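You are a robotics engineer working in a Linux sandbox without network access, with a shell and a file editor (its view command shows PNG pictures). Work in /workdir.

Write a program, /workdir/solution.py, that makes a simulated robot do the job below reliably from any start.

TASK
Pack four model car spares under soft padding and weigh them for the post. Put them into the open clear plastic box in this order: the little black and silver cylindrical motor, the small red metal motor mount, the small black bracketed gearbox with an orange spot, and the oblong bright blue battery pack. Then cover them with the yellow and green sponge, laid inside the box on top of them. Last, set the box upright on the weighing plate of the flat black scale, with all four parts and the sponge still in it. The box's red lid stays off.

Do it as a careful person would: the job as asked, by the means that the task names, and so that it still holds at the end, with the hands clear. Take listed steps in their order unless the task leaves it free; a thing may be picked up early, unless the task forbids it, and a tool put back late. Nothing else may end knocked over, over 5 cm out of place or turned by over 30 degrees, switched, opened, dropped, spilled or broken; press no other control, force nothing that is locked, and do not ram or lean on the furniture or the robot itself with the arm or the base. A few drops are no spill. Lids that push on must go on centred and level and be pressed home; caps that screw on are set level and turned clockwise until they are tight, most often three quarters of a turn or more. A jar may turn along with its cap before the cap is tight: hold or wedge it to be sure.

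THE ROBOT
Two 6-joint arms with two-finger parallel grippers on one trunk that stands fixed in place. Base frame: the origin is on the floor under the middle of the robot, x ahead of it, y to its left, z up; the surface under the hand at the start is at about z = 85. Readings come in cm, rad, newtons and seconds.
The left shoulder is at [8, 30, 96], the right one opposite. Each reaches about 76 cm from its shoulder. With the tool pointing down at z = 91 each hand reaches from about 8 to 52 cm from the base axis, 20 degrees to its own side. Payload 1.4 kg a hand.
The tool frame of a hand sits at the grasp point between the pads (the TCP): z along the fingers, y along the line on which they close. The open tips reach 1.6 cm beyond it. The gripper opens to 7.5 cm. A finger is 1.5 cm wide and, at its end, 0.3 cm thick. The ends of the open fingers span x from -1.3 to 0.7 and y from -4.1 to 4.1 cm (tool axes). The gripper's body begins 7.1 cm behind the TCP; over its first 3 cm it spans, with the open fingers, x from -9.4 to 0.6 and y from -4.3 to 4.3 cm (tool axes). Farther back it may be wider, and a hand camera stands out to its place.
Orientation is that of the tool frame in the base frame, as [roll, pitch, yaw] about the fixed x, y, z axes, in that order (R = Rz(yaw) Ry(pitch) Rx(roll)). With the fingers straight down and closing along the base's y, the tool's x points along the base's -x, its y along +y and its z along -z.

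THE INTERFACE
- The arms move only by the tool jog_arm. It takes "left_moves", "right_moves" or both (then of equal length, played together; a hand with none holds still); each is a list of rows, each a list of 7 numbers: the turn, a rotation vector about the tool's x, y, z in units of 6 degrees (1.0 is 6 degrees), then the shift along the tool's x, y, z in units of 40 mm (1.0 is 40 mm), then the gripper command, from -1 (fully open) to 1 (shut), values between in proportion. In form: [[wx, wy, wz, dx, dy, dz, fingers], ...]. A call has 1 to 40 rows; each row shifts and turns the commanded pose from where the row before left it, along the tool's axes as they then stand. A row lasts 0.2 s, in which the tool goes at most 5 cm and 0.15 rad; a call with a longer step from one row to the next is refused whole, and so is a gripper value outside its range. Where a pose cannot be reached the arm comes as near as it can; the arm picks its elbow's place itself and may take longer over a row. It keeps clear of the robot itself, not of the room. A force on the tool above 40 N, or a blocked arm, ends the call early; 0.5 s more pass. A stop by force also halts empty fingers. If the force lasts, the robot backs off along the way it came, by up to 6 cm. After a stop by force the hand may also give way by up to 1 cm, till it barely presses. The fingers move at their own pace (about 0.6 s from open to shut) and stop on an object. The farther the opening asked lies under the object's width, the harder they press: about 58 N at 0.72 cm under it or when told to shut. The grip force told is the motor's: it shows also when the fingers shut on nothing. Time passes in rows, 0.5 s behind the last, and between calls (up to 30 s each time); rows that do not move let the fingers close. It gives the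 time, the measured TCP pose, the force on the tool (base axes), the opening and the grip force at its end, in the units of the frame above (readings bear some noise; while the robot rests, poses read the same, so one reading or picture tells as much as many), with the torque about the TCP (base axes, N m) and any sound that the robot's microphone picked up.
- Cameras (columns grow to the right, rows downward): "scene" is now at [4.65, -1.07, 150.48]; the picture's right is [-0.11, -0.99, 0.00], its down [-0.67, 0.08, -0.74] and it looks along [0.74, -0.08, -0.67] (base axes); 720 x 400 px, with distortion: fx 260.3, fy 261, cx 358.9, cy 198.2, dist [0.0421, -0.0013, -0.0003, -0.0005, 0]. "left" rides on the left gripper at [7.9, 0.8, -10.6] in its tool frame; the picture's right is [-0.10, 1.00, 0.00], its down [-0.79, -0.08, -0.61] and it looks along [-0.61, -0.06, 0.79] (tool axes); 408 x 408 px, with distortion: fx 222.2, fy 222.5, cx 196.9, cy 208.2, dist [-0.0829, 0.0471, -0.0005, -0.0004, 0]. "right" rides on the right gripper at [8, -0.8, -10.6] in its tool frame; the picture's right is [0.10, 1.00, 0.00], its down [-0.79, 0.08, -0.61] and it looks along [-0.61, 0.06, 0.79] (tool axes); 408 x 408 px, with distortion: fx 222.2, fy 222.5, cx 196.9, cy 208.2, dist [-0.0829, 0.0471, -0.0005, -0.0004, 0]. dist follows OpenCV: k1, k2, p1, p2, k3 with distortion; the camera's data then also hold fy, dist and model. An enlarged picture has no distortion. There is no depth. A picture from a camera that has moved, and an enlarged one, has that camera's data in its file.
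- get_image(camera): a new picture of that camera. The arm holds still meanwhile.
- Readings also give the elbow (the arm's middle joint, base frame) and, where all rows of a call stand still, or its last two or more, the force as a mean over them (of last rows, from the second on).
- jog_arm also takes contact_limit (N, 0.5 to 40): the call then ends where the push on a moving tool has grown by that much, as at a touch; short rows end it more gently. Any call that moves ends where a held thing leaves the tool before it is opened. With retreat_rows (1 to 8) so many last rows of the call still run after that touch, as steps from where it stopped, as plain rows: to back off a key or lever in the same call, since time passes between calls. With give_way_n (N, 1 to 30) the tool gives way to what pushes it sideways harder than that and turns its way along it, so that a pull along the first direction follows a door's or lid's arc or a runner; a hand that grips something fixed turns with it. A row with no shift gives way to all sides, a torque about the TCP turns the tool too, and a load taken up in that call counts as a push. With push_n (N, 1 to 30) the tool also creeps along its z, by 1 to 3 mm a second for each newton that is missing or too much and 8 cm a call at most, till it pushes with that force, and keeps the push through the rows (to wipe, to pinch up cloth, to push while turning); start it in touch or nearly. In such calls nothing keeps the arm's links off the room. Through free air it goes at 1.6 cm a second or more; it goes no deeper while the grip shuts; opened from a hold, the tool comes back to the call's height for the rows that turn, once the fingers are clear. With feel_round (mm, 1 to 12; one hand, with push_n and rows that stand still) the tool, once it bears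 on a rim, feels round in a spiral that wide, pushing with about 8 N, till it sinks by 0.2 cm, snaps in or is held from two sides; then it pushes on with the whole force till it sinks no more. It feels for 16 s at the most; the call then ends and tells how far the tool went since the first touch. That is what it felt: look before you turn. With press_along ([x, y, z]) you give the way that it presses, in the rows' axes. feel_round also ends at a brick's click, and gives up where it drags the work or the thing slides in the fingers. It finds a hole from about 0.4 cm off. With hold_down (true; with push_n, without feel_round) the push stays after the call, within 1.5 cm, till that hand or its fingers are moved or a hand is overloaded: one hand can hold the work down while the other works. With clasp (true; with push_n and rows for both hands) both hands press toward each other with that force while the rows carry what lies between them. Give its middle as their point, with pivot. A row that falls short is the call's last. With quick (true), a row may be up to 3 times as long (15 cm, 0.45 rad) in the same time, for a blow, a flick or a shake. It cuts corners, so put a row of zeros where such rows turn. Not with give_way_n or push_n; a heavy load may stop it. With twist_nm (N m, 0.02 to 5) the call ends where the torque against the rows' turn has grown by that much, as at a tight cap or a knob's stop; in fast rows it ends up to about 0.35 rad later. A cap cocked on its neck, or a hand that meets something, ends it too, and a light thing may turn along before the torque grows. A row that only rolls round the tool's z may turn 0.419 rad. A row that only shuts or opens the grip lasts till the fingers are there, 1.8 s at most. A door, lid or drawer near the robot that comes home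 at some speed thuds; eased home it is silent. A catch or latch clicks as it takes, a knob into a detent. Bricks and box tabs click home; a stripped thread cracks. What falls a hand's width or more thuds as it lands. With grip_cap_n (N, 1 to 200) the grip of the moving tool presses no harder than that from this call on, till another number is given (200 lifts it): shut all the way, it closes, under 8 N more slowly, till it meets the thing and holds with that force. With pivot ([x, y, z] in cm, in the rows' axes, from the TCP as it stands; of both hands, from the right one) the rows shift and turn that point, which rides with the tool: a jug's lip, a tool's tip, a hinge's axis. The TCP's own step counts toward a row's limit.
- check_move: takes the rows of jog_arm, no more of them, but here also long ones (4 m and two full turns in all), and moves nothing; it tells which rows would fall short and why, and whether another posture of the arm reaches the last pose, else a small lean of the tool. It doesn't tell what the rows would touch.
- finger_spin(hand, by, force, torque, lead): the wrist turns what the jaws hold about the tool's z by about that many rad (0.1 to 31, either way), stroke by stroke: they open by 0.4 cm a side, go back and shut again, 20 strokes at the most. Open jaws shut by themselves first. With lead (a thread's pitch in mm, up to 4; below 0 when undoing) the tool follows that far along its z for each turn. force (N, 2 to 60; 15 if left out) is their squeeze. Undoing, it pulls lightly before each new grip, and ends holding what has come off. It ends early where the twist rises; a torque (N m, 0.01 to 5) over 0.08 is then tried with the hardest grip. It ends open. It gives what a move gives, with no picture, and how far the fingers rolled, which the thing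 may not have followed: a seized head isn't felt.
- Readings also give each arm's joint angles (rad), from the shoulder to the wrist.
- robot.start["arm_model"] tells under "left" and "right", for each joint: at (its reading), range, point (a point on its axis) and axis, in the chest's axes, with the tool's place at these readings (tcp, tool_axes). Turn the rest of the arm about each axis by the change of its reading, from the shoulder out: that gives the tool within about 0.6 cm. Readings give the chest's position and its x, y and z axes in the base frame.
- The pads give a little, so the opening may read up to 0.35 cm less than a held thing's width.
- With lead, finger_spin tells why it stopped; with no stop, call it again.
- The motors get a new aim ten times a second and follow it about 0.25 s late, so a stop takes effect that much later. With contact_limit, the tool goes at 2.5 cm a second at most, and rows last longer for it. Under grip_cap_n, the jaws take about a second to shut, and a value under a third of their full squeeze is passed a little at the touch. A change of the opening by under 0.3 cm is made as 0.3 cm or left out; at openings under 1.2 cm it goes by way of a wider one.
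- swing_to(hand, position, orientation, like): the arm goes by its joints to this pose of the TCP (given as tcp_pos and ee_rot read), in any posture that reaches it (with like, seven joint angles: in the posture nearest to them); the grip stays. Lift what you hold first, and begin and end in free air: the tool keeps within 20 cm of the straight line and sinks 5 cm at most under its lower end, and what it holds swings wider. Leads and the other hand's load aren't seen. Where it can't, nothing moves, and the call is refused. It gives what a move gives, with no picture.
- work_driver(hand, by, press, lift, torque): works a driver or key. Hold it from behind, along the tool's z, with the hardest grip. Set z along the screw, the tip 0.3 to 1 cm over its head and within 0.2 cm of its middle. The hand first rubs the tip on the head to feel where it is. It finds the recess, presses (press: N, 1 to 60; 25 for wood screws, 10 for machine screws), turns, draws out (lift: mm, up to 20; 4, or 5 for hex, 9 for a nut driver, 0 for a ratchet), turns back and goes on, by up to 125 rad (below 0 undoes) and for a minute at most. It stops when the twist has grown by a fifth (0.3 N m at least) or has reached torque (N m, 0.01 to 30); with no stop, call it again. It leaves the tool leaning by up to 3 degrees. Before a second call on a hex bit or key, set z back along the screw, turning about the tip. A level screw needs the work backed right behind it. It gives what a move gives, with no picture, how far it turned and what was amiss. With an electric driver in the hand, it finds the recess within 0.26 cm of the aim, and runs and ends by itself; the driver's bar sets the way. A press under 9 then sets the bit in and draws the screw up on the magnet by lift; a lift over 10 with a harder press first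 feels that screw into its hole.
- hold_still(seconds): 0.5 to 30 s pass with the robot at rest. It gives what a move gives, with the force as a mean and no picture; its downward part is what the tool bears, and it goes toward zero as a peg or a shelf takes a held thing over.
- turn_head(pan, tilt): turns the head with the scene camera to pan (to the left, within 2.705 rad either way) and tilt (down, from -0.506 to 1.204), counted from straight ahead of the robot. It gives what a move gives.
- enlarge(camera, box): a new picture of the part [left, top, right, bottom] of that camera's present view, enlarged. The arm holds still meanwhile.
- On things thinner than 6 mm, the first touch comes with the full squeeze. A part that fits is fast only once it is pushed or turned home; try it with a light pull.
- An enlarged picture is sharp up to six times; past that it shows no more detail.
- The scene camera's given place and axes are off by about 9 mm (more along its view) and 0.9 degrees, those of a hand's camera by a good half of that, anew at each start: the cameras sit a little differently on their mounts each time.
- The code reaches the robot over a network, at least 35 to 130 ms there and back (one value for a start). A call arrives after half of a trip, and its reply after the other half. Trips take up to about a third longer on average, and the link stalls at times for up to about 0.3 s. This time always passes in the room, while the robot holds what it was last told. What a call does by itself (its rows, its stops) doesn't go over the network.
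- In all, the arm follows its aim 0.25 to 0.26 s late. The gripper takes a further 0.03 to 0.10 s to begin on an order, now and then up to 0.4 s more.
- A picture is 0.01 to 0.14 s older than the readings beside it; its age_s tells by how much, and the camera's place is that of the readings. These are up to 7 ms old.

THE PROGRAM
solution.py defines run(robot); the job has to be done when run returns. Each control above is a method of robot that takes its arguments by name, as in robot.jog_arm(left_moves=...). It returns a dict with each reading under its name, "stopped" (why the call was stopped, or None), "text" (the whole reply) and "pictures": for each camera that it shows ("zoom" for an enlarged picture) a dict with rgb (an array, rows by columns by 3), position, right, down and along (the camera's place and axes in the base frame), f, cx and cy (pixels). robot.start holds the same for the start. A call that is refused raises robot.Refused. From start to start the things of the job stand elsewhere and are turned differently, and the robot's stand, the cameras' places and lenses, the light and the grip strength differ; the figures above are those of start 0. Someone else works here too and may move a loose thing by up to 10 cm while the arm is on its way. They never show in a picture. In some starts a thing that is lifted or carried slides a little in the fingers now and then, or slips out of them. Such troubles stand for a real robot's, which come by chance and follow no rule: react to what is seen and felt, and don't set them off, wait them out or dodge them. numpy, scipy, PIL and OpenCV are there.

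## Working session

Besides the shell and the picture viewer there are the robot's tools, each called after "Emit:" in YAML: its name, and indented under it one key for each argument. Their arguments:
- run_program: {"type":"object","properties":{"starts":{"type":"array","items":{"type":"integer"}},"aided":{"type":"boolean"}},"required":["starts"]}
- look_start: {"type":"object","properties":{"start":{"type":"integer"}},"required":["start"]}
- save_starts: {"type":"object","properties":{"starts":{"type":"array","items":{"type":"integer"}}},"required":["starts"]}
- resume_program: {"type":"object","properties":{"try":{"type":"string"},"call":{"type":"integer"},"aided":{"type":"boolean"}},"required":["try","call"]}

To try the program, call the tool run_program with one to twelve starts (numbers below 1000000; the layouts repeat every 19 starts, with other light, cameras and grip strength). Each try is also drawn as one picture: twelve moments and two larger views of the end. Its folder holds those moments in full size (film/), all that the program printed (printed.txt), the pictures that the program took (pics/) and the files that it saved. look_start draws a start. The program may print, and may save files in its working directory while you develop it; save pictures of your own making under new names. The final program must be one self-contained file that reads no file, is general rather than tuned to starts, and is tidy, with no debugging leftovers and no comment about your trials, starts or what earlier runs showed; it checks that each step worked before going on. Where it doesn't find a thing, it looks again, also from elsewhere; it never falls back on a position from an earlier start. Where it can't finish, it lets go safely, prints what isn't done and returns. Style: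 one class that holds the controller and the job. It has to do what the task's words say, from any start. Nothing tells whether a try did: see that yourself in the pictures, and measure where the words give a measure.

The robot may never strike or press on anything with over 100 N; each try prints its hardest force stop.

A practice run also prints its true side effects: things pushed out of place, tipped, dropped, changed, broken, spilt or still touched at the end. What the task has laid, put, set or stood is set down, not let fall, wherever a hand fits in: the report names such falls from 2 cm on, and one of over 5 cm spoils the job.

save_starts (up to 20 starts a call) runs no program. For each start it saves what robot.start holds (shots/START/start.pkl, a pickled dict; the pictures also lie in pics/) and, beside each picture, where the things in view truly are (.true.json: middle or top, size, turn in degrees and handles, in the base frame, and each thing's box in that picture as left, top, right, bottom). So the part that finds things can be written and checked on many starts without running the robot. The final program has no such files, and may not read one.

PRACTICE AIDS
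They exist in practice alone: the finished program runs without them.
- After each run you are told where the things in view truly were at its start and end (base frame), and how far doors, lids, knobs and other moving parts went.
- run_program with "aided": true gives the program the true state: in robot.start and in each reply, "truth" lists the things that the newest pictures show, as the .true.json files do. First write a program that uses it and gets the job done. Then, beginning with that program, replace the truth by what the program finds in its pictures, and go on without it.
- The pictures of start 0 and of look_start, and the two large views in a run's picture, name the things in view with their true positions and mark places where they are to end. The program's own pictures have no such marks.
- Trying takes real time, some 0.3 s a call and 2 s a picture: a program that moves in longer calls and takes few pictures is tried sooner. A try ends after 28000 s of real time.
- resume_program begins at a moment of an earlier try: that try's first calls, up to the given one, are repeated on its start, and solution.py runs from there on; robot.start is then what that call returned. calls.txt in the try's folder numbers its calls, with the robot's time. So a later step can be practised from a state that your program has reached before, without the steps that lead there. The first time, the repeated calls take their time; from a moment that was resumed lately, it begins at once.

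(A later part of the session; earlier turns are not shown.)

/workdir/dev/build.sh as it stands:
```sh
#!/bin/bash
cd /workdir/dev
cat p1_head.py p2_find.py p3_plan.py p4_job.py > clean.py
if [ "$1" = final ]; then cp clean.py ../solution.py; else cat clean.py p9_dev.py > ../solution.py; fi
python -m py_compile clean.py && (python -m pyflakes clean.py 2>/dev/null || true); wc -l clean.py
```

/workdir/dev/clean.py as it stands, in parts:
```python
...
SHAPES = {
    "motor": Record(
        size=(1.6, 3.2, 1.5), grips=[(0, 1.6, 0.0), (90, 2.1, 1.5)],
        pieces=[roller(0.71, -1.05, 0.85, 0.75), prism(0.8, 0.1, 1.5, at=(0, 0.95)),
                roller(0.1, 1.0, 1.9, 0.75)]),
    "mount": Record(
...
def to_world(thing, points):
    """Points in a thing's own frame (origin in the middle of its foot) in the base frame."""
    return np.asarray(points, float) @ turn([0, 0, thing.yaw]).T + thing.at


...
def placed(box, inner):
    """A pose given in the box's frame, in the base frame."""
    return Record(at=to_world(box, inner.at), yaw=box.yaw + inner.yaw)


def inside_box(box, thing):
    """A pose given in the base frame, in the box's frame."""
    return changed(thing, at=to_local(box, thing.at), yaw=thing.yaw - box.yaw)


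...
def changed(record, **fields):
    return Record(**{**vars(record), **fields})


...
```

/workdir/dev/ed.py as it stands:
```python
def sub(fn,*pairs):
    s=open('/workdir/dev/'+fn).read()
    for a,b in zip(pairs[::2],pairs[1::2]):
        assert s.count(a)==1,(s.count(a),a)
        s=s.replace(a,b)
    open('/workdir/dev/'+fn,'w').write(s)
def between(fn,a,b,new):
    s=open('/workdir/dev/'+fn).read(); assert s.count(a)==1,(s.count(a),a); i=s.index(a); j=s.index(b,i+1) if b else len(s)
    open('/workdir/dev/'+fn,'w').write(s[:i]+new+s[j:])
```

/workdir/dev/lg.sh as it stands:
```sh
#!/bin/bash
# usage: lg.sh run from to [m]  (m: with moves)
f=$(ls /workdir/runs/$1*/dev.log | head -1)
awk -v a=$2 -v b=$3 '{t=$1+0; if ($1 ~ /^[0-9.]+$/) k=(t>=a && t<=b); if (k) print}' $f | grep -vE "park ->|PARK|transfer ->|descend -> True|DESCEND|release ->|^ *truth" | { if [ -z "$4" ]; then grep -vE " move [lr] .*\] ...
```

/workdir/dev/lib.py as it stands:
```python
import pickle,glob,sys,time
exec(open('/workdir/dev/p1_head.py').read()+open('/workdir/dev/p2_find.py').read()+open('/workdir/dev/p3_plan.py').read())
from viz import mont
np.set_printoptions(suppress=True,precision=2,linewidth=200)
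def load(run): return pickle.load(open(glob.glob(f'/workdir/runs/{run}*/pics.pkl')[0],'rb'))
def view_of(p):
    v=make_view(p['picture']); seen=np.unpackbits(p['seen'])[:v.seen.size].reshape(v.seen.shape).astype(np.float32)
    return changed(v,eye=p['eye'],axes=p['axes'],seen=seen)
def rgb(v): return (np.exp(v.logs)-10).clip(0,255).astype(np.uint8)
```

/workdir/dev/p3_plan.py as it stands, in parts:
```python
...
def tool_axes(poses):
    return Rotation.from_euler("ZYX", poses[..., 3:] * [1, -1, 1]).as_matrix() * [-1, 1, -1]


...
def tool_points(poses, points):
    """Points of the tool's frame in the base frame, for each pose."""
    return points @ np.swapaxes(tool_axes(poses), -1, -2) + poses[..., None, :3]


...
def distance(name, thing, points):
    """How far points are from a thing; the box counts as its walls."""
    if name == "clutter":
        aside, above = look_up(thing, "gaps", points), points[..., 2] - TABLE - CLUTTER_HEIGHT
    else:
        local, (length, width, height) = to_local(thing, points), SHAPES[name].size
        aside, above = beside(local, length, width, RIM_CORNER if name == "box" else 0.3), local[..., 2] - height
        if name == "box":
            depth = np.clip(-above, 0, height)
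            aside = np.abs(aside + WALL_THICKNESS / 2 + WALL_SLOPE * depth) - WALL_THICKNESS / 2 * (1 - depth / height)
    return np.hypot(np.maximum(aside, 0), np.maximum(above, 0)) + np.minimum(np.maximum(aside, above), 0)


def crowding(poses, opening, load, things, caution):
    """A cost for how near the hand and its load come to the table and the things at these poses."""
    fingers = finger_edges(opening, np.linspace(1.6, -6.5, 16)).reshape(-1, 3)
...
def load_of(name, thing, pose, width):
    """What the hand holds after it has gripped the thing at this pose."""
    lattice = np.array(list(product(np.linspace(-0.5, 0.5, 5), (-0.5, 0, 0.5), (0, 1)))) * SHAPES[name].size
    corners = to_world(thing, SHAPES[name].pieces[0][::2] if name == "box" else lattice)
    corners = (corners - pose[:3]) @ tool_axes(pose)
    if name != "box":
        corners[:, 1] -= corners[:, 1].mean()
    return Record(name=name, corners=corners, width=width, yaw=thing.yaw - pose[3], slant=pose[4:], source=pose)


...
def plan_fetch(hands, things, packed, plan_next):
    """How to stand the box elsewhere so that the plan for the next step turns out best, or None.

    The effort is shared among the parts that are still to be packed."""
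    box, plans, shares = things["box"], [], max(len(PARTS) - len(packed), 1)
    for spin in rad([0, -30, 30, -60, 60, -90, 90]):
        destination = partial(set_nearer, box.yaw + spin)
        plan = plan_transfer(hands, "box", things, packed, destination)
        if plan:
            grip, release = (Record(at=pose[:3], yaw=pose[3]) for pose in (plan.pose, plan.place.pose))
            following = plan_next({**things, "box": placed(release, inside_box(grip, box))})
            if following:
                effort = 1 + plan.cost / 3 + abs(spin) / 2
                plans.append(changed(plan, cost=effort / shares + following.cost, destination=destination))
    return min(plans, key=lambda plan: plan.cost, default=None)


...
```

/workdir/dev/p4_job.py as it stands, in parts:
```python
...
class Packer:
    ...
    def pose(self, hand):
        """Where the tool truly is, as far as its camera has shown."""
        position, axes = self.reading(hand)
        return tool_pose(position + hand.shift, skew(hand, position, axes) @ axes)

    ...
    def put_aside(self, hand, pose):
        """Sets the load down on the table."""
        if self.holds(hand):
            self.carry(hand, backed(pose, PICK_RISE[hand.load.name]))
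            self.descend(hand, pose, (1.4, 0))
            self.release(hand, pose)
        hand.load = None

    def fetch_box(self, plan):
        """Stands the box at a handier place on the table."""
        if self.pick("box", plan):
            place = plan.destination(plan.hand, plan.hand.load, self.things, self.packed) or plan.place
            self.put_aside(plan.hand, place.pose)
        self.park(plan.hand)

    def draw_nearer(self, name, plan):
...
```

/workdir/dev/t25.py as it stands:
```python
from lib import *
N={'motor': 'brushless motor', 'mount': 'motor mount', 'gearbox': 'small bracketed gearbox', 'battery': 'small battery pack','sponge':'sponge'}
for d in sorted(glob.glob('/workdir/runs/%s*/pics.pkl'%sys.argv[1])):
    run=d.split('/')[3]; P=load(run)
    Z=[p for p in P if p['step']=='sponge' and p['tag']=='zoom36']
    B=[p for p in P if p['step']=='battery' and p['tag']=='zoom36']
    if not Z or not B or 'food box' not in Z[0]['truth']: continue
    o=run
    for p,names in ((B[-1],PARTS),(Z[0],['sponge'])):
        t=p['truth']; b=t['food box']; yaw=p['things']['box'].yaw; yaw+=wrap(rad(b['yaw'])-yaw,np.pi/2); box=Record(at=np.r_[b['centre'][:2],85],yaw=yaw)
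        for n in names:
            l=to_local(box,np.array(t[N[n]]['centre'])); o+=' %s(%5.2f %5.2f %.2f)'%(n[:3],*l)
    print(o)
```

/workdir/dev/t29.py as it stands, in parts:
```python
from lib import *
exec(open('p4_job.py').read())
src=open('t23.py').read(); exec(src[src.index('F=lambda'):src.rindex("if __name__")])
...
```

```bash
cd /workdir/dev; python sumry.py 022; python t25.py 022; grep -A1 -E "  survey" ../runs/022_start204/dev.log | grep -v "^--" | sed -E 's/ +/ /g; s/scale:\([^)]*\)//; s/sca\([^)]*\)//; s/,85\.0 / /g' | cut -c1-210 | head -36
```

```text
022_start190 364.7 mou:moved@111 gea:fp0@198 bat:fp0@261 w4.17 spo:reg0@285 spo:reg0@285 (0.80,0.11 y0 s0.94) (0.80,0.10 y0 s0.93) 
022_start191 347.5 w4.43 (0.51,0.19 y-2 s0.94) (0.47,1.64 y-30 s0.71) 
022_start195 365.2 mot:PICKFAIL@56 gea:fp0@211 bat:fp0@267 w4.35 (0.10,0.30 y2 s0.92) (0.21,0.60 y4 s0.87) 
022_start197 341.5 w4.72 spo:reg0@264 spo:reg0@264 (0.96,0.49 y0 s0.91) (1.03,0.66 y2 s0.87) 
022_start199 339.4 w4.39 (1.11,0.38 y0 s0.93) (1.11,0.28 y2 s0.86) 
022_start200 503.5 mot:PICKFAIL@69 gea:fetch@174 gea:reg0@212 gea:reg0@212 spo:drag@355 w4.28 (-0.35,0.10 y2 s0.96) (-0.36,0.21 y4 s0.95) 
022_start201 348.9 w4.74 (-0.20,0.50 y2 s0.92) (-0.08,0.70 y2 s0.90) 
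022_start204 1591.3 mot:fetch@46 gea:fetch@223 gea:reg0@264 gea:reg0@264 gea:descF@290 gea:SEARCH@306 gea:moved@386 gea:PUTNONE@407 gea:SEARCH@415 gea:PICKFAIL@494 gea:SEARCH@500 gea:SEARCH@527 gea:fetch@590 gea:moved@627 gea:PICKFAIL@627 gea:SEARCH@633 gea:SEARCH@661 gea:stop@722 gea:descF@722 gea:PICKFAIL@726 gea:fetch@734 gea:moved@772 gea:PICKFAIL@772 gea:fetch@780 gea:moved@818 gea:fp0@861 bat:descF@910 bat:fp0@926 spo:drag@926 spo:reg0@936 spo:reg0@936 spo:moved@936 spo:drag@943 w1.08 spo:PICKFAIL@1000 spo:drag@1007 spo:reg0@1049 spo:reg0@1049 w3.17 spo:stop@1065 spo:PICKFAIL@1069 spo:reg0@1085 spo:reg0@1085 w4.40 spo:reg0@1104 spo:reg0@1104 (1.38,0.29 y4 s0.90) box:moved@1165 box:PICKFAIL@1165 box:moved@1181 box:PICKFAIL@1201 box:SEARCH@1210 box:moved@1242 box:PICKFAIL@1242 box:SEARCH@1248 box:moved@1280 box:reg0@1283 box:PICKFAIL@1294 box:SEARCH@1301 box:moved@1335 box:PICKFAIL@1335 box:SEARCH@1342 box:moved@1373 box:PICKFAIL@1373 box:SEARCH@1380 box:moved@1413 box:reg0@1417 box:PICKFAIL@1428 box:SEARCH@1435 box:moved@1506 box:PICKFAIL@1506 box:SEARCH@1512 box:moved@1546 box:PICKFAIL@1546 box:SEARCH@1553 box:moved@1584 box:PICKFAIL@1584 box:LETGO@1591 Not done: box, sponge (the box could not be brought to its place).
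022_start206 348.2 w4.12 spo:reg0@272 spo:reg0@272 (0.67,0.40 y0 s0.93) (0.70,0.50 y6 s0.88) 
022_start207 384.3 mot:PICKFAIL@61 bat:fp0@282 w4.50 spo:reg0@307 spo:reg0@307 (0.90,0.22 y2 s0.95) (0.90,0.20 y2 s0.94) 
022_start190 mot(-2.90  0.20 1.20) mou(-0.20  1.40 0.90) gea( 0.90 -0.80 1.00) bat( 4.00 -0.00 0.90) spo( 0.60 -0.20 3.30)
022_start191 mot(-3.19  0.46 1.20) mou(-0.06  2.20 0.90) gea( 0.00  0.00 1.00) bat( 3.60  0.24 0.90) spo( 0.50 -0.02 3.30)
022_start195 mot(-3.40  0.50 1.20) mou(-0.10  1.50 0.90) gea( 0.10 -1.20 1.00) bat( 3.40 -0.30 0.90) spo(-0.00 -0.20 3.40)
022_start197 mot(-3.37  0.71 1.20) mou(-0.01  2.41 0.90) gea( 0.42 -0.16 1.00) bat( 4.37  0.58 0.90) spo( 0.89  0.18 3.30)
022_start199 mot(-3.09  0.45 1.20) mou( 0.04  2.20 0.90) gea( 0.39 -0.41 1.00) bat( 3.90  0.03 0.90) spo( 0.90 -0.02 3.30)
022_start200 mot( 3.08  0.37 1.20) mou(-0.69 -0.58 0.90) gea( 1.57 -1.56 1.00) bat(-3.01  0.48 1.20) spo(-0.36 -0.04 3.30)
022_start201 mot(-3.60  0.60 1.20) mou(-0.40  2.10 0.90) gea(-0.20 -0.70 1.00) bat( 3.20  0.40 0.90) spo(-0.20  0.20 3.30)
022_start204 mot( 4.44 -2.34 2.70) mou( 0.55 -2.34 1.70) gea( 2.53  0.61 0.60) bat( 3.64 -0.19 2.50) spo( 0.88  0.20 4.40)
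022_start206 mot(-3.16  1.25 1.20) mou(-0.46  1.78 0.90) gea( 0.28 -0.85 1.00) bat( 3.85  0.07 0.90) spo( 0.52  0.13 3.30)
022_start207 mot(-3.40  0.40 1.20) mou(-0.30  1.40 0.90) gea(-0.00 -1.20 1.00) bat( 4.10  0.60 0.90) spo( 0.70 -0.09 3.30)
 46.1 survey box:(54.52,-9.05 y-54 s0.70)  sponge:(76.24,-25.06 y66 s0.93) battery:(48.09,16.03 y12 s0.95 sh0.23) mount:(54.16,22.22 y-37 s0.81 sh0.60) gearbox:(46.96,8.41 y138 s0.78 sh0.04) motor:(43.67,12.60 
 truth mot(43.30,12.70,85.80 y22) mou(53.90,22.70,85.50 y-35) gea(47.10,8.30,85.60 y28) bat(47.70,16.30,85.50 y-166) spo(76.70,-24.90,86.60 y0) box(54.70,-9.10,88.00 y-53) 
 119.4 survey box:(52.38,-2.70 y-44 s0.66)  sponge:(76.24,-25.06 y66 s0.93) battery:(48.09,16.03 y12 s0.95 sh0.23) mount:(54.16,22.22 y-37 s0.81 sh0.60) gearbox:(46.96,8.41 y138 s0.78 sh0.04) motor:(43.67,12.60
 truth mot(43.30,12.70,85.80 y22) mou(53.90,22.70,85.50 y-35) gea(47.10,8.30,85.60 y28) bat(47.70,16.30,85.50 y-166) spo(76.70,-24.90,86.60 y0) box(52.40,-2.60,88.00 y-43) 
 167.6 survey box:(52.38,-2.84 y-44 s0.67)  sponge:(76.24,-25.06 y66 s0.93) battery:(48.09,16.03 y12 s0.95 sh0.23) mount:(54.16,22.22 y-37 s0.81 sh0.60) gearbox:(46.96,8.41 y138 s0.78 sh0.04) 
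 truth mot(50.30,-0.90,86.20 y48) mou(53.90,22.70,85.50 y-35) gea(47.10,8.30,85.60 y28) bat(47.70,16.30,85.50 y-166) spo(76.70,-24.90,86.60 y0) box(52.50,-2.80,88.00 y-43) 
 223.2 survey box:(52.38,-2.98 y-44 s0.69)  sponge:(76.24,-25.07 y66 s0.93) battery:(48.09,16.03 y12 s0.95 sh0.23) gearbox:(46.96,8.41 y138 s0.78 sh0.04) 
 truth mot(50.30,-1.10,86.20 y48) mou(53.30,-2.10,85.90 y-119) gea(47.10,8.30,85.60 y28) bat(47.70,16.30,85.50 y-166) spo(76.70,-24.90,86.60 y0) box(52.40,-2.90,88.00 y-44) 
 306.3 survey  sponge:(76.26,-25.06 y68 s0.93) battery:(48.09,16.03 y12 s0.95 sh0.23) gearbox:(46.97,8.47 y135 s0.77 sh0.04) 
 truth mot(50.90,3.40,86.50 y149) mou(52.90,6.00,86.30 y-23) gea(47.10,8.30,85.60 y28) bat(47.70,16.30,85.50 y-166) spo(76.70,-24.90,86.60 y0) box(54.20,5.40,89.30 y56) 
 306.3 survey  sponge:(76.26,-25.06 y68 s0.93) battery:(48.09,16.03 y12 s0.95 sh0.23) gearbox:(46.97,8.47 y135 s0.77 sh0.04) 
 truth mot(50.90,3.40,86.50 y149) mou(52.90,6.00,86.30 y-23) gea(47.10,8.30,85.60 y28) bat(47.70,16.30,85.50 y-166) spo(76.70,-24.90,86.60 y0) box(54.20,5.40,89.30 y56) 
 415.1 survey  sponge:(76.24,-25.06 y66 s0.93) battery:(48.09,16.03 y12 s0.95 sh0.23) gearbox:(47.48,8.02 y138 s0.75 sh0.05) 
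 truth mot(52.60,3.20,86.50 y154) mou(54.30,6.00,86.30 y-30) gea(47.60,7.90,85.60 y31) bat(47.70,16.30,85.50 y-166) spo(76.70,-24.90,86.60 y0) box(55.00,5.90,89.60 y60) 
 415.1 survey  sponge:(76.24,-25.06 y66 s0.93) battery:(48.09,16.03 y12 s0.95 sh0.23) gearbox:(47.48,8.02 y138 s0.75 sh0.05) 
 truth mot(52.60,3.20,86.50 y154) mou(54.30,6.00,86.30 y-30) gea(47.60,7.90,85.60 y31) bat(47.70,16.30,85.50 y-166) spo(76.70,-24.90,86.60 y0) box(55.00,5.90,89.60 y60) 
 500.1 survey  sponge:(76.24,-25.06 y68 s0.93) battery:(48.09,16.03 y12 s0.95 sh0.23) 
 truth mot(52.60,3.20,86.50 y154) mou(54.30,6.00,86.30 y-30) gea(49.50,6.80,85.60 y47) bat(47.70,16.30,85.50 y-166) spo(76.70,-24.90,86.60 y0) box(55.00,5.90,89.60 y60) 
 500.1 survey  sponge:(76.24,-25.06 y68 s0.93) battery:(48.09,16.03 y12 s0.95 sh0.23) 
 truth mot(52.60,3.20,86.50 y154) mou(54.30,6.00,86.30 y-30) gea(49.50,6.80,85.60 y47) bat(47.70,16.30,85.50 y-166) spo(76.70,-24.90,86.60 y0) box(55.00,5.90,89.60 y60) 
 527.7 survey  sponge:(76.24,-25.06 y68 s0.93) battery:(48.09,16.03 y12 s0.95 sh0.23) box:(55.18,-12.86 y-46 s0.53) 
 truth mot(52.60,3.20,86.50 y154) mou(54.30,6.00,86.30 y-30) gea(49.50,6.80,85.60 y47) bat(47.70,16.30,85.50 y-166) spo(76.70,-24.90,86.60 y0) box(55.00,5.90,89.60 y60) 
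 633.9 survey  sponge:(76.24,-25.06 y66 s0.93) battery:(48.09,16.03 y12 s0.95 sh0.23) 
 truth mot(52.60,3.20,86.50 y154) mou(54.30,6.00,86.30 y-30) gea(49.50,6.80,85.60 y47) bat(47.70,16.30,85.50 y-166) spo(76.70,-24.90,86.60 y0) box(55.00,5.90,89.60 y60) 
 633.9 survey  sponge:(76.24,-25.06 y66 s0.93) battery:(48.09,16.03 y12 s0.95 sh0.23) 
 truth mot(52.60,3.20,86.50 y154) mou(54.30,6.00,86.30 y-30) gea(49.50,6.80,85.60 y47) bat(47.70,16.30,85.50 y-166) spo(76.70,-24.90,86.60 y0) box(55.00,5.90,89.60 y60) 
 661.2 survey  sponge:(76.24,-25.06 y66 s0.93) battery:(48.09,16.03 y12 s0.95 sh0.23) box:(53.57,-11.07 y-46 s0.52) 
 truth mot(52.60,3.20,86.50 y154) mou(54.30,6.00,86.30 y-30) gea(49.50,6.80,85.60 y47) bat(47.70,16.30,85.50 y-166) spo(76.70,-24.90,86.60 y0) box(55.00,5.90,89.60 y60) 
 734.5 survey box:(52.18,6.18 y-95 s0.44)  sponge:(76.23,-25.07 y66 s0.93) battery:(48.09,16.03 y12 s0.95 sh0.23) gearbox:(63.10,14.36 y125 s0.52 sh1.00) 
 truth mot(51.80,3.50,86.50 y179) mou(52.00,5.90,86.20 y-4) gea(49.50,6.80,85.60 y47) bat(47.70,16.30,85.50 y-166) spo(76.70,-24.90,86.60 y0) box(53.50,6.20,89.30 y86) 
 780.9 survey box:(52.18,6.18 y-95 s0.44)  sponge:(76.24,-25.06 y66 s0.93) battery:(48.09,16.03 y12 s0.95 sh0.23) gearbox:(63.09,14.38 y125 s0.52 sh1.00) 
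 truth mot(51.80,3.50,86.50 y179) mou(52.00,5.90,86.20 y-4) gea(49.50,6.80,85.60 y47) bat(47.70,16.30,85.50 y-166) spo(76.70,-24.90,86.60 y0) box(53.50,6.20,89.30 y86) 
 861.1 survey box:(46.50,7.00 y-15 s0.49)  sponge:(76.24,-25.07 y66 s0.93) battery:(48.09,16.03 y12 s0.95 sh0.23) 
 truth mot(48.80,4.00,87.30 y-103) mou(46.50,4.60,86.70 y75) gea(48.90,7.00,85.60 y45) bat(47.70,16.30,85.50 y-166) spo(76.70,-24.90,86.60 y0) box(46.50,7.10,89.10 y164) 
 926.0 survey box:(46.12,7.75 y-16 s0.51)  sponge:(76.24,-25.06 y66 s0.93) 
 truth mot(49.60,4.20,87.70 y-105) mou(45.90,5.40,86.70 y72) gea(48.70,7.60,85.60 y46) bat(49.50,6.50,87.50 y-27) spo(76.70,-24.90,86.60 y0) box(46.10,7.80,89.00 y162) 
```

```bash
cd /workdir/dev; W=190 ./lg.sh 022_start204 223 307 m | grep -vE "fit_box|find_s|pic |bias|survey|IS_PL|is_pl"; grep "pic " ../runs/022_start204/dev.log | awk '$1>220 && $1<310' | tr -s ' ' | tr '\n' ';'
```

```text
 223.2 move l [22.00 55.00 101.00 | 57 10 0] err [ 0.07 0.07 -0.11] [0. 0. 0.3] w7.48 F [2. 4. 1.] 
 223.2 find_packed mount -> (0.24,1.28,0.4 y-72 s0.88)
 223.2 find_packed motor -> (-2.70,-0.09,0.4 y93 s0.62)
 223.2 TRANSFER gearbox
 223.2 plan_transfer gearbox -> <cost 5.4 [46.40 8.93 86.75 | 318 35 0] left>
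 223.2 plan_fetch -> <cost 5.3 [49.21 -5.59 90.12 | 311 50 7] right>
 223.2 FETCH_BOX <cost 5.3 [49.21 -5.59 90.12 | 311 50 7] right>
 223.2 PICK box <cost 5.3 [49.21 -5.59 90.12 | 311 50 7] right>
 223.2 INSPECT right box [46.46 -3.27 97.92 | 311 50 7]
 223.2 viewpoint -> <cost 2.2 [45.41 -3.60 98.50 | -30 30 0] right>
 259.8 move r [45.41 -3.60 98.50 | -30 30 0] err [-0.01 0.09 0.69] [-0.5 -0.1 0.9] w7.50 F [-8. -8. -4.] 
 260.8 move r [45.41 -3.60 98.50 | -30 30 0] err [0.07 0.03 0.19] [-0.3 0.4 0.5] w7.50 F [-6. -6. -3.] 
 260.8 register -> <n58 rot [ 0.1 0.42 -0.11] shift [-0.2 0.44 -0.25]>
 260.8 refit box OK
 260.8 inspect -> (52.38,-3.05 y-44 s0.69)
 263.1 move r [47.80 -4.47 96.00 | 311 50 7] err [ 0.04 -0.1 -0.01] [-0.1 -0.3 0. ] w2.40 F [-1. -1. 1.] 
 264.0 move r [47.80 -4.47 94.12 | 311 50 7] err [-0.09 -0.11 -0.18] [ 0.7 0.1 -0.9] w2.40 F [4. 6. 2.] 
 264.0 register -> None
 264.0 register -> None
 265.5 move r [48.22 -4.83 92.92 | 311 50 7] err [-0.16 0.32 0.2 ] [-0.1 0.1 0.2] w2.40 F [-3. -2. 2.] 
 266.9 move r [48.72 -5.24 91.52 | 311 50 7] err [ 0.01 -0.07 -0.36] [ 0.4 0.4 -0.4] w2.40 F [2. 3. 1.] 
 268.0 move r [49.21 -5.66 90.12 | 311 50 7] err [ 0.19 -0.03 0.32] [-0.5 0.4 0.6] w2.40 F [0. 3. 3.] 
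 268.9 move r [49.21 -5.66 90.12 | 311 50 7] err [-0.02 -0.11 -0.06] [ 0. -0. -0.1] w2.40 F [3. 4. 1.] 
 270.6 fingers 0.0 {'grip_cap_n': 200.0} -> w0.66 grip 58.3 pose [49.22 -5.76 90.05 | -50 50 7] F [-2. -2. 0.] 
 270.6 lift_off -> [47.82 -4.57 94.05 | -50 50 7]
 271.8 move r [49.39 -5.66 92.06 | -52 50 11] err [-0.27 -0.12 -1.67] [ 3.4 -0.4 -3.7] w0.64 F [ 3. 3. -2.] 
 273.5 move r [47.82 -4.57 94.05 | -50 50 7] err [-0.19 -0.31 0.07] [ 0.1 -0.4 -0.5] w0.64 F [ 1. 0. -2.] 
 273.5 pick -> True
 273.5 PUT_ASIDE right [56.71 3.36 90.05 | 50 50 7]
 284.0 move r [55.79 1.77 94.05 | 50 50 7] err [0.03 0.13 1.1 ] [ 0.3 1. -0.9] w0.64 F [-13. -6. -4.] 
 284.9 move r [55.79 1.77 94.05 | 50 50 7] err [0.06 0.03 0.37] [ 0.3 0.4 -0.5] w0.64 F [-8. -2. -3.] 
 286.8 move r [56.39 2.80 91.45 | 50 50 7] err [ 0.08 -0.26 0.07] [ 0.2 0.1 -0.1] w0.64 F [-1. -1. 0.] 
 288.2 move r [56.71 3.36 90.05 | 50 50 7] err [0.4 0.34 1.3 ] [ 0.7 1.8 -0.6] w0.64 F [-6. -3. 0.] 
 289.4 move r [56.71 3.36 90.05 | 50 50 7] err [0.43 0.4 1.22] [ 0.9 2. -0.8] w0.64 F [-7. -3. 4.] 
 290.6 move r [56.71 3.36 90.05 | 50 50 7] err [0.45 0.39 1.19] [ 0.4 1.9 -0.5] w0.64 F [3. 0. 9.] 
 290.6 descend -> False
 290.6 RELEASE right [56.71 3.36 90.05 | 50 50 7]
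 292.2 fingers 2.0 {} -> w2.05 grip 0.1 pose [56.50 3.43 88.77 | 49 48 9] F [3. 2. 2.] 
 293.5 move r [56.67 3.54 90.78 | 50 50 8] err [-0.65 -0.26 -2.3 ] [-1.2 -3.1 1.4] w2.05 F [ 2. 2. -1.] 
 294.9 move r [56.20 3.40 90.48 | 50 49 8] err [-0.1 -0.18 -0.47] [-0.1 -0.7 0. ] w2.05 F [-4. -1. -2.] 
 296.6 move r [55.67 1.57 94.55 | 50 50 7] err [-0. 0.24 0.53] [ 0.4 0.8 -0.5] w2.05 F [ 5. 2. -1.] 
 298.4 fingers 7.5 {} -> w7.46 grip 0.1 pose [55.67 1.82 95.16 | 51 50 6] F [ 2. 1. -1.] 
 298.4 put_aside -> None
 299.3 move r [55.67 1.82 97.50 | 51 50 6] err [-0.05 -0.09 -0.18] [-0.2 -0.2 0.1] w7.46 F [-3. -1. -3.] 
 306.3 move r [22.00 -55.00 101.00 | -57 10 0] err [ 0.23 -0.18 -0.11] [ 0.1 -0. 1. ] w7.46 F [-0. 1. -1.] 
 306.3 fetch_box -> None
 306.3 fit_small gearbox -> (46.97,8.47 y135 s0.77 sh0.04)
 306.3 SEARCH box
 306.3 viewpoint -> <cost 0.1 [49.28 19.29 98.50 | -78 20 0] left>
 306.3 viewpoint -> <cost 0.3 [43.28 11.07 98.50 | 36 35 0] right>
 223.2 pic 21 zoom100; 223.2 pic 22 zoom36; 260.8 pic 23 lookr; 264.0 pic 24 lookr; 306.3 pic 25 zoom100; 306.3 pic 26 zoom25; 306.3 pic 27 zoom100;
```

```bash
cd /workdir/dev; python - <<'E'
from ed import *
sub('p3_plan.py',
'''    lattice = np.array(list(product(np.linspace(-0.5, 0.5, 5), (-0.5, 0, 0.5), (0, 1)))) * SHAPES[name].size
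    corners = to_world(thing, SHAPES[name].pieces[0][::2] if name == "box" else lattice)
    corners = (corners - pose[:3]) @ tool_axes(pose)
''','''    if name == "box":
        rings = SHAPES[name].pieces[0].reshape(2, -1, 3)
        ends, starts = rings[:, 4::5], np.roll(rings[:, ::5], -1, axis=1)
        points = np.vstack([rings[:, 2::5], *np.linspace(ends, starts, 7)]).reshape(-1, 3)
    else:
        points = np.array(list(product(np.linspace(-0.5, 0.5, 5), (-0.5, 0, 0.5), (0, 1)))) * SHAPES[name].size
    corners = (to_world(thing, points) - pose[:3]) @ tool_axes(pose)
''',
'''            following = plan_next({**things, "box": placed(release, inside_box(grip, box))})
            if following:
                effort = 1 + plan.cost / 3 + abs(spin) / 2
                plans.append(changed(plan, cost=effort / shares + following.cost, destination=destination))
''','''            moved = placed(release, inside_box(grip, box))
            following = plan_next({**things, "box": moved})
            if following:
                cost = following.cost + 1 + (plan.cost / 3 + abs(spin)) / shares
                plans.append(changed(plan, cost=cost, destination=destination, box=moved))
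''')
sub('p4_job.py',
'''            self.put_aside(plan.hand, place.pose)
''','''            self.put_aside(plan.hand, place.pose)
            self.things["box"] = plan.box
''')
E
./build.sh; python - <<'E'
from lib import *
l=load_of('box',Record(at=np.zeros(3),yaw=0.),np.array([0,0,0,0,0,0.]),0.7); p=tool_points(np.zeros(6),l.corners); print(len(p),p.mean(0)); print(p[p[:,2]<1][:,:2].round(1).tolist())
E
(timeout 570 python t29.py /tmp/a.png 022_start204 021_start128 > /tmp/o1.txt 2>&1 &  timeout 570 python t29.py /tmp/b.png 022_start200 021_start86 022_start191 > /tmp/o2.txt 2>&1; wait); cat /tmp/o1.txt /tmp/o2.txt
```

```text
1528 clean.py
64 [-0.    0.    3.05]
[[6.6, 3.1], [-6.6, 3.1], [-6.6, -3.1], [6.6, -3.1], [5.2, 3.6], [-7.2, 1.6], [-5.2, -3.6], [7.2, -1.7], [3.4, 3.6], [-7.2, 1.1], [-3.4, -3.6], [7.2, -1.1], [1.7, 3.6], [-7.2, 0.6], [-1.7, -3.6], [7.2, -0.6], [0.0, 3.6], [-7.2, 0.0], [0.0, -3.6], [7.2, -0.0], [-1.7, 3.6], [-7.2, -0.5], [1.7, -3.6], [7.2, 0.5], [-3.4, 3.6], [-7.2, -1.1], [3.4, -3.6], [7.2, 1.1], [-5.2, 3.6], [-7.2, -1.6], [5.2, -3.6], [7.2, 1.6]]
022_start204 FETCH2.1(52,-3,-44) motL0.7/0.7>2[g9.0 w0.5 t0]@-3.0,0.1 mouL1.2/1.1>1[g0.4 w0.5 t0]@-0.2,1.2 FETCH4.5(56,15,56) geaL0.8/0.8[g0.3 w0.7 t0]@0.4,-1.6 batL1.9/1.5>3[g0.6 w0.8 t-16]@3.8,-1.0 DRAG6.4(63,-15,66) spoR5.8/3.8>2@0.2,-0.0 boxL0.8/0.2 178s
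021_start128 FETCH2.0(52,-3,-43) motL0.7/0.7>2[g9.0 w0.5 t0]@-3.0,0.1 mouL1.1/1.1>1[g0.4 w0.5 t0]@-0.2,1.2 geaL4.0/3.5[g0.3 w0.3 t0]@-0.8,-1.7 batL1.9/1.9>1[g0.5 w0.4 t8]@2.8,-0.0 DRAG6.6(65,-16,68) FETCH10.1(48,6,-103) spoR6.9/3.8>1@0.1,0.1 boxL1.1/0.5 108s
022_start200 motL1.0/1.0>3[g9.0 w0.5 t0]@-3.0,0.1 mouL1.3/1.1[g0.7 w0.6 t-8]@0.4,1.2 FETCH3.9(43,12,51) geaL1.3/1.0[g0.4 w0.5 t8]@0.4,-1.4 batL0.3/0.3>3[g0.4 w0.7 t-8]@3.5,0.0 DRAG4.8(64,-16,154) spoR3.2/2.8>1@0.3,0.0 boxL0.7/0.1 122s
021_start86 motL0.8/0.8>3[g9.0 w0.5 t0]@-3.0,0.1 mouL1.3/1.2[g0.4 w0.5 t0]@-0.2,1.2 FETCH3.9(43,12,42) geaL1.3/1.0[g0.4 w0.5 t8]@0.4,-1.4 batL0.3/0.3>4[g0.4 w0.6 t-8]@3.5,0.0 DRAG4.5(64,-16,154) spoR3.2/2.8>1@0.2,0.0 boxL0.5/0.2 131s
022_start191 motL0.0/0.0>7[g9.0 w0.7 t0]@-3.4,0.5 mouL0.6/0.2[g0.9 w0.6 t-8]@-0.2,2.3 geaL2.1/1.3[g0.4 w0.8 t-16]@-0.1,-0.1 batL1.2/0.5>5[g0.5 w0.9 t-8]@3.3,0.8 spoR7.1/4.3@0.3,0.1 boxL0.8/0.0 15s
```

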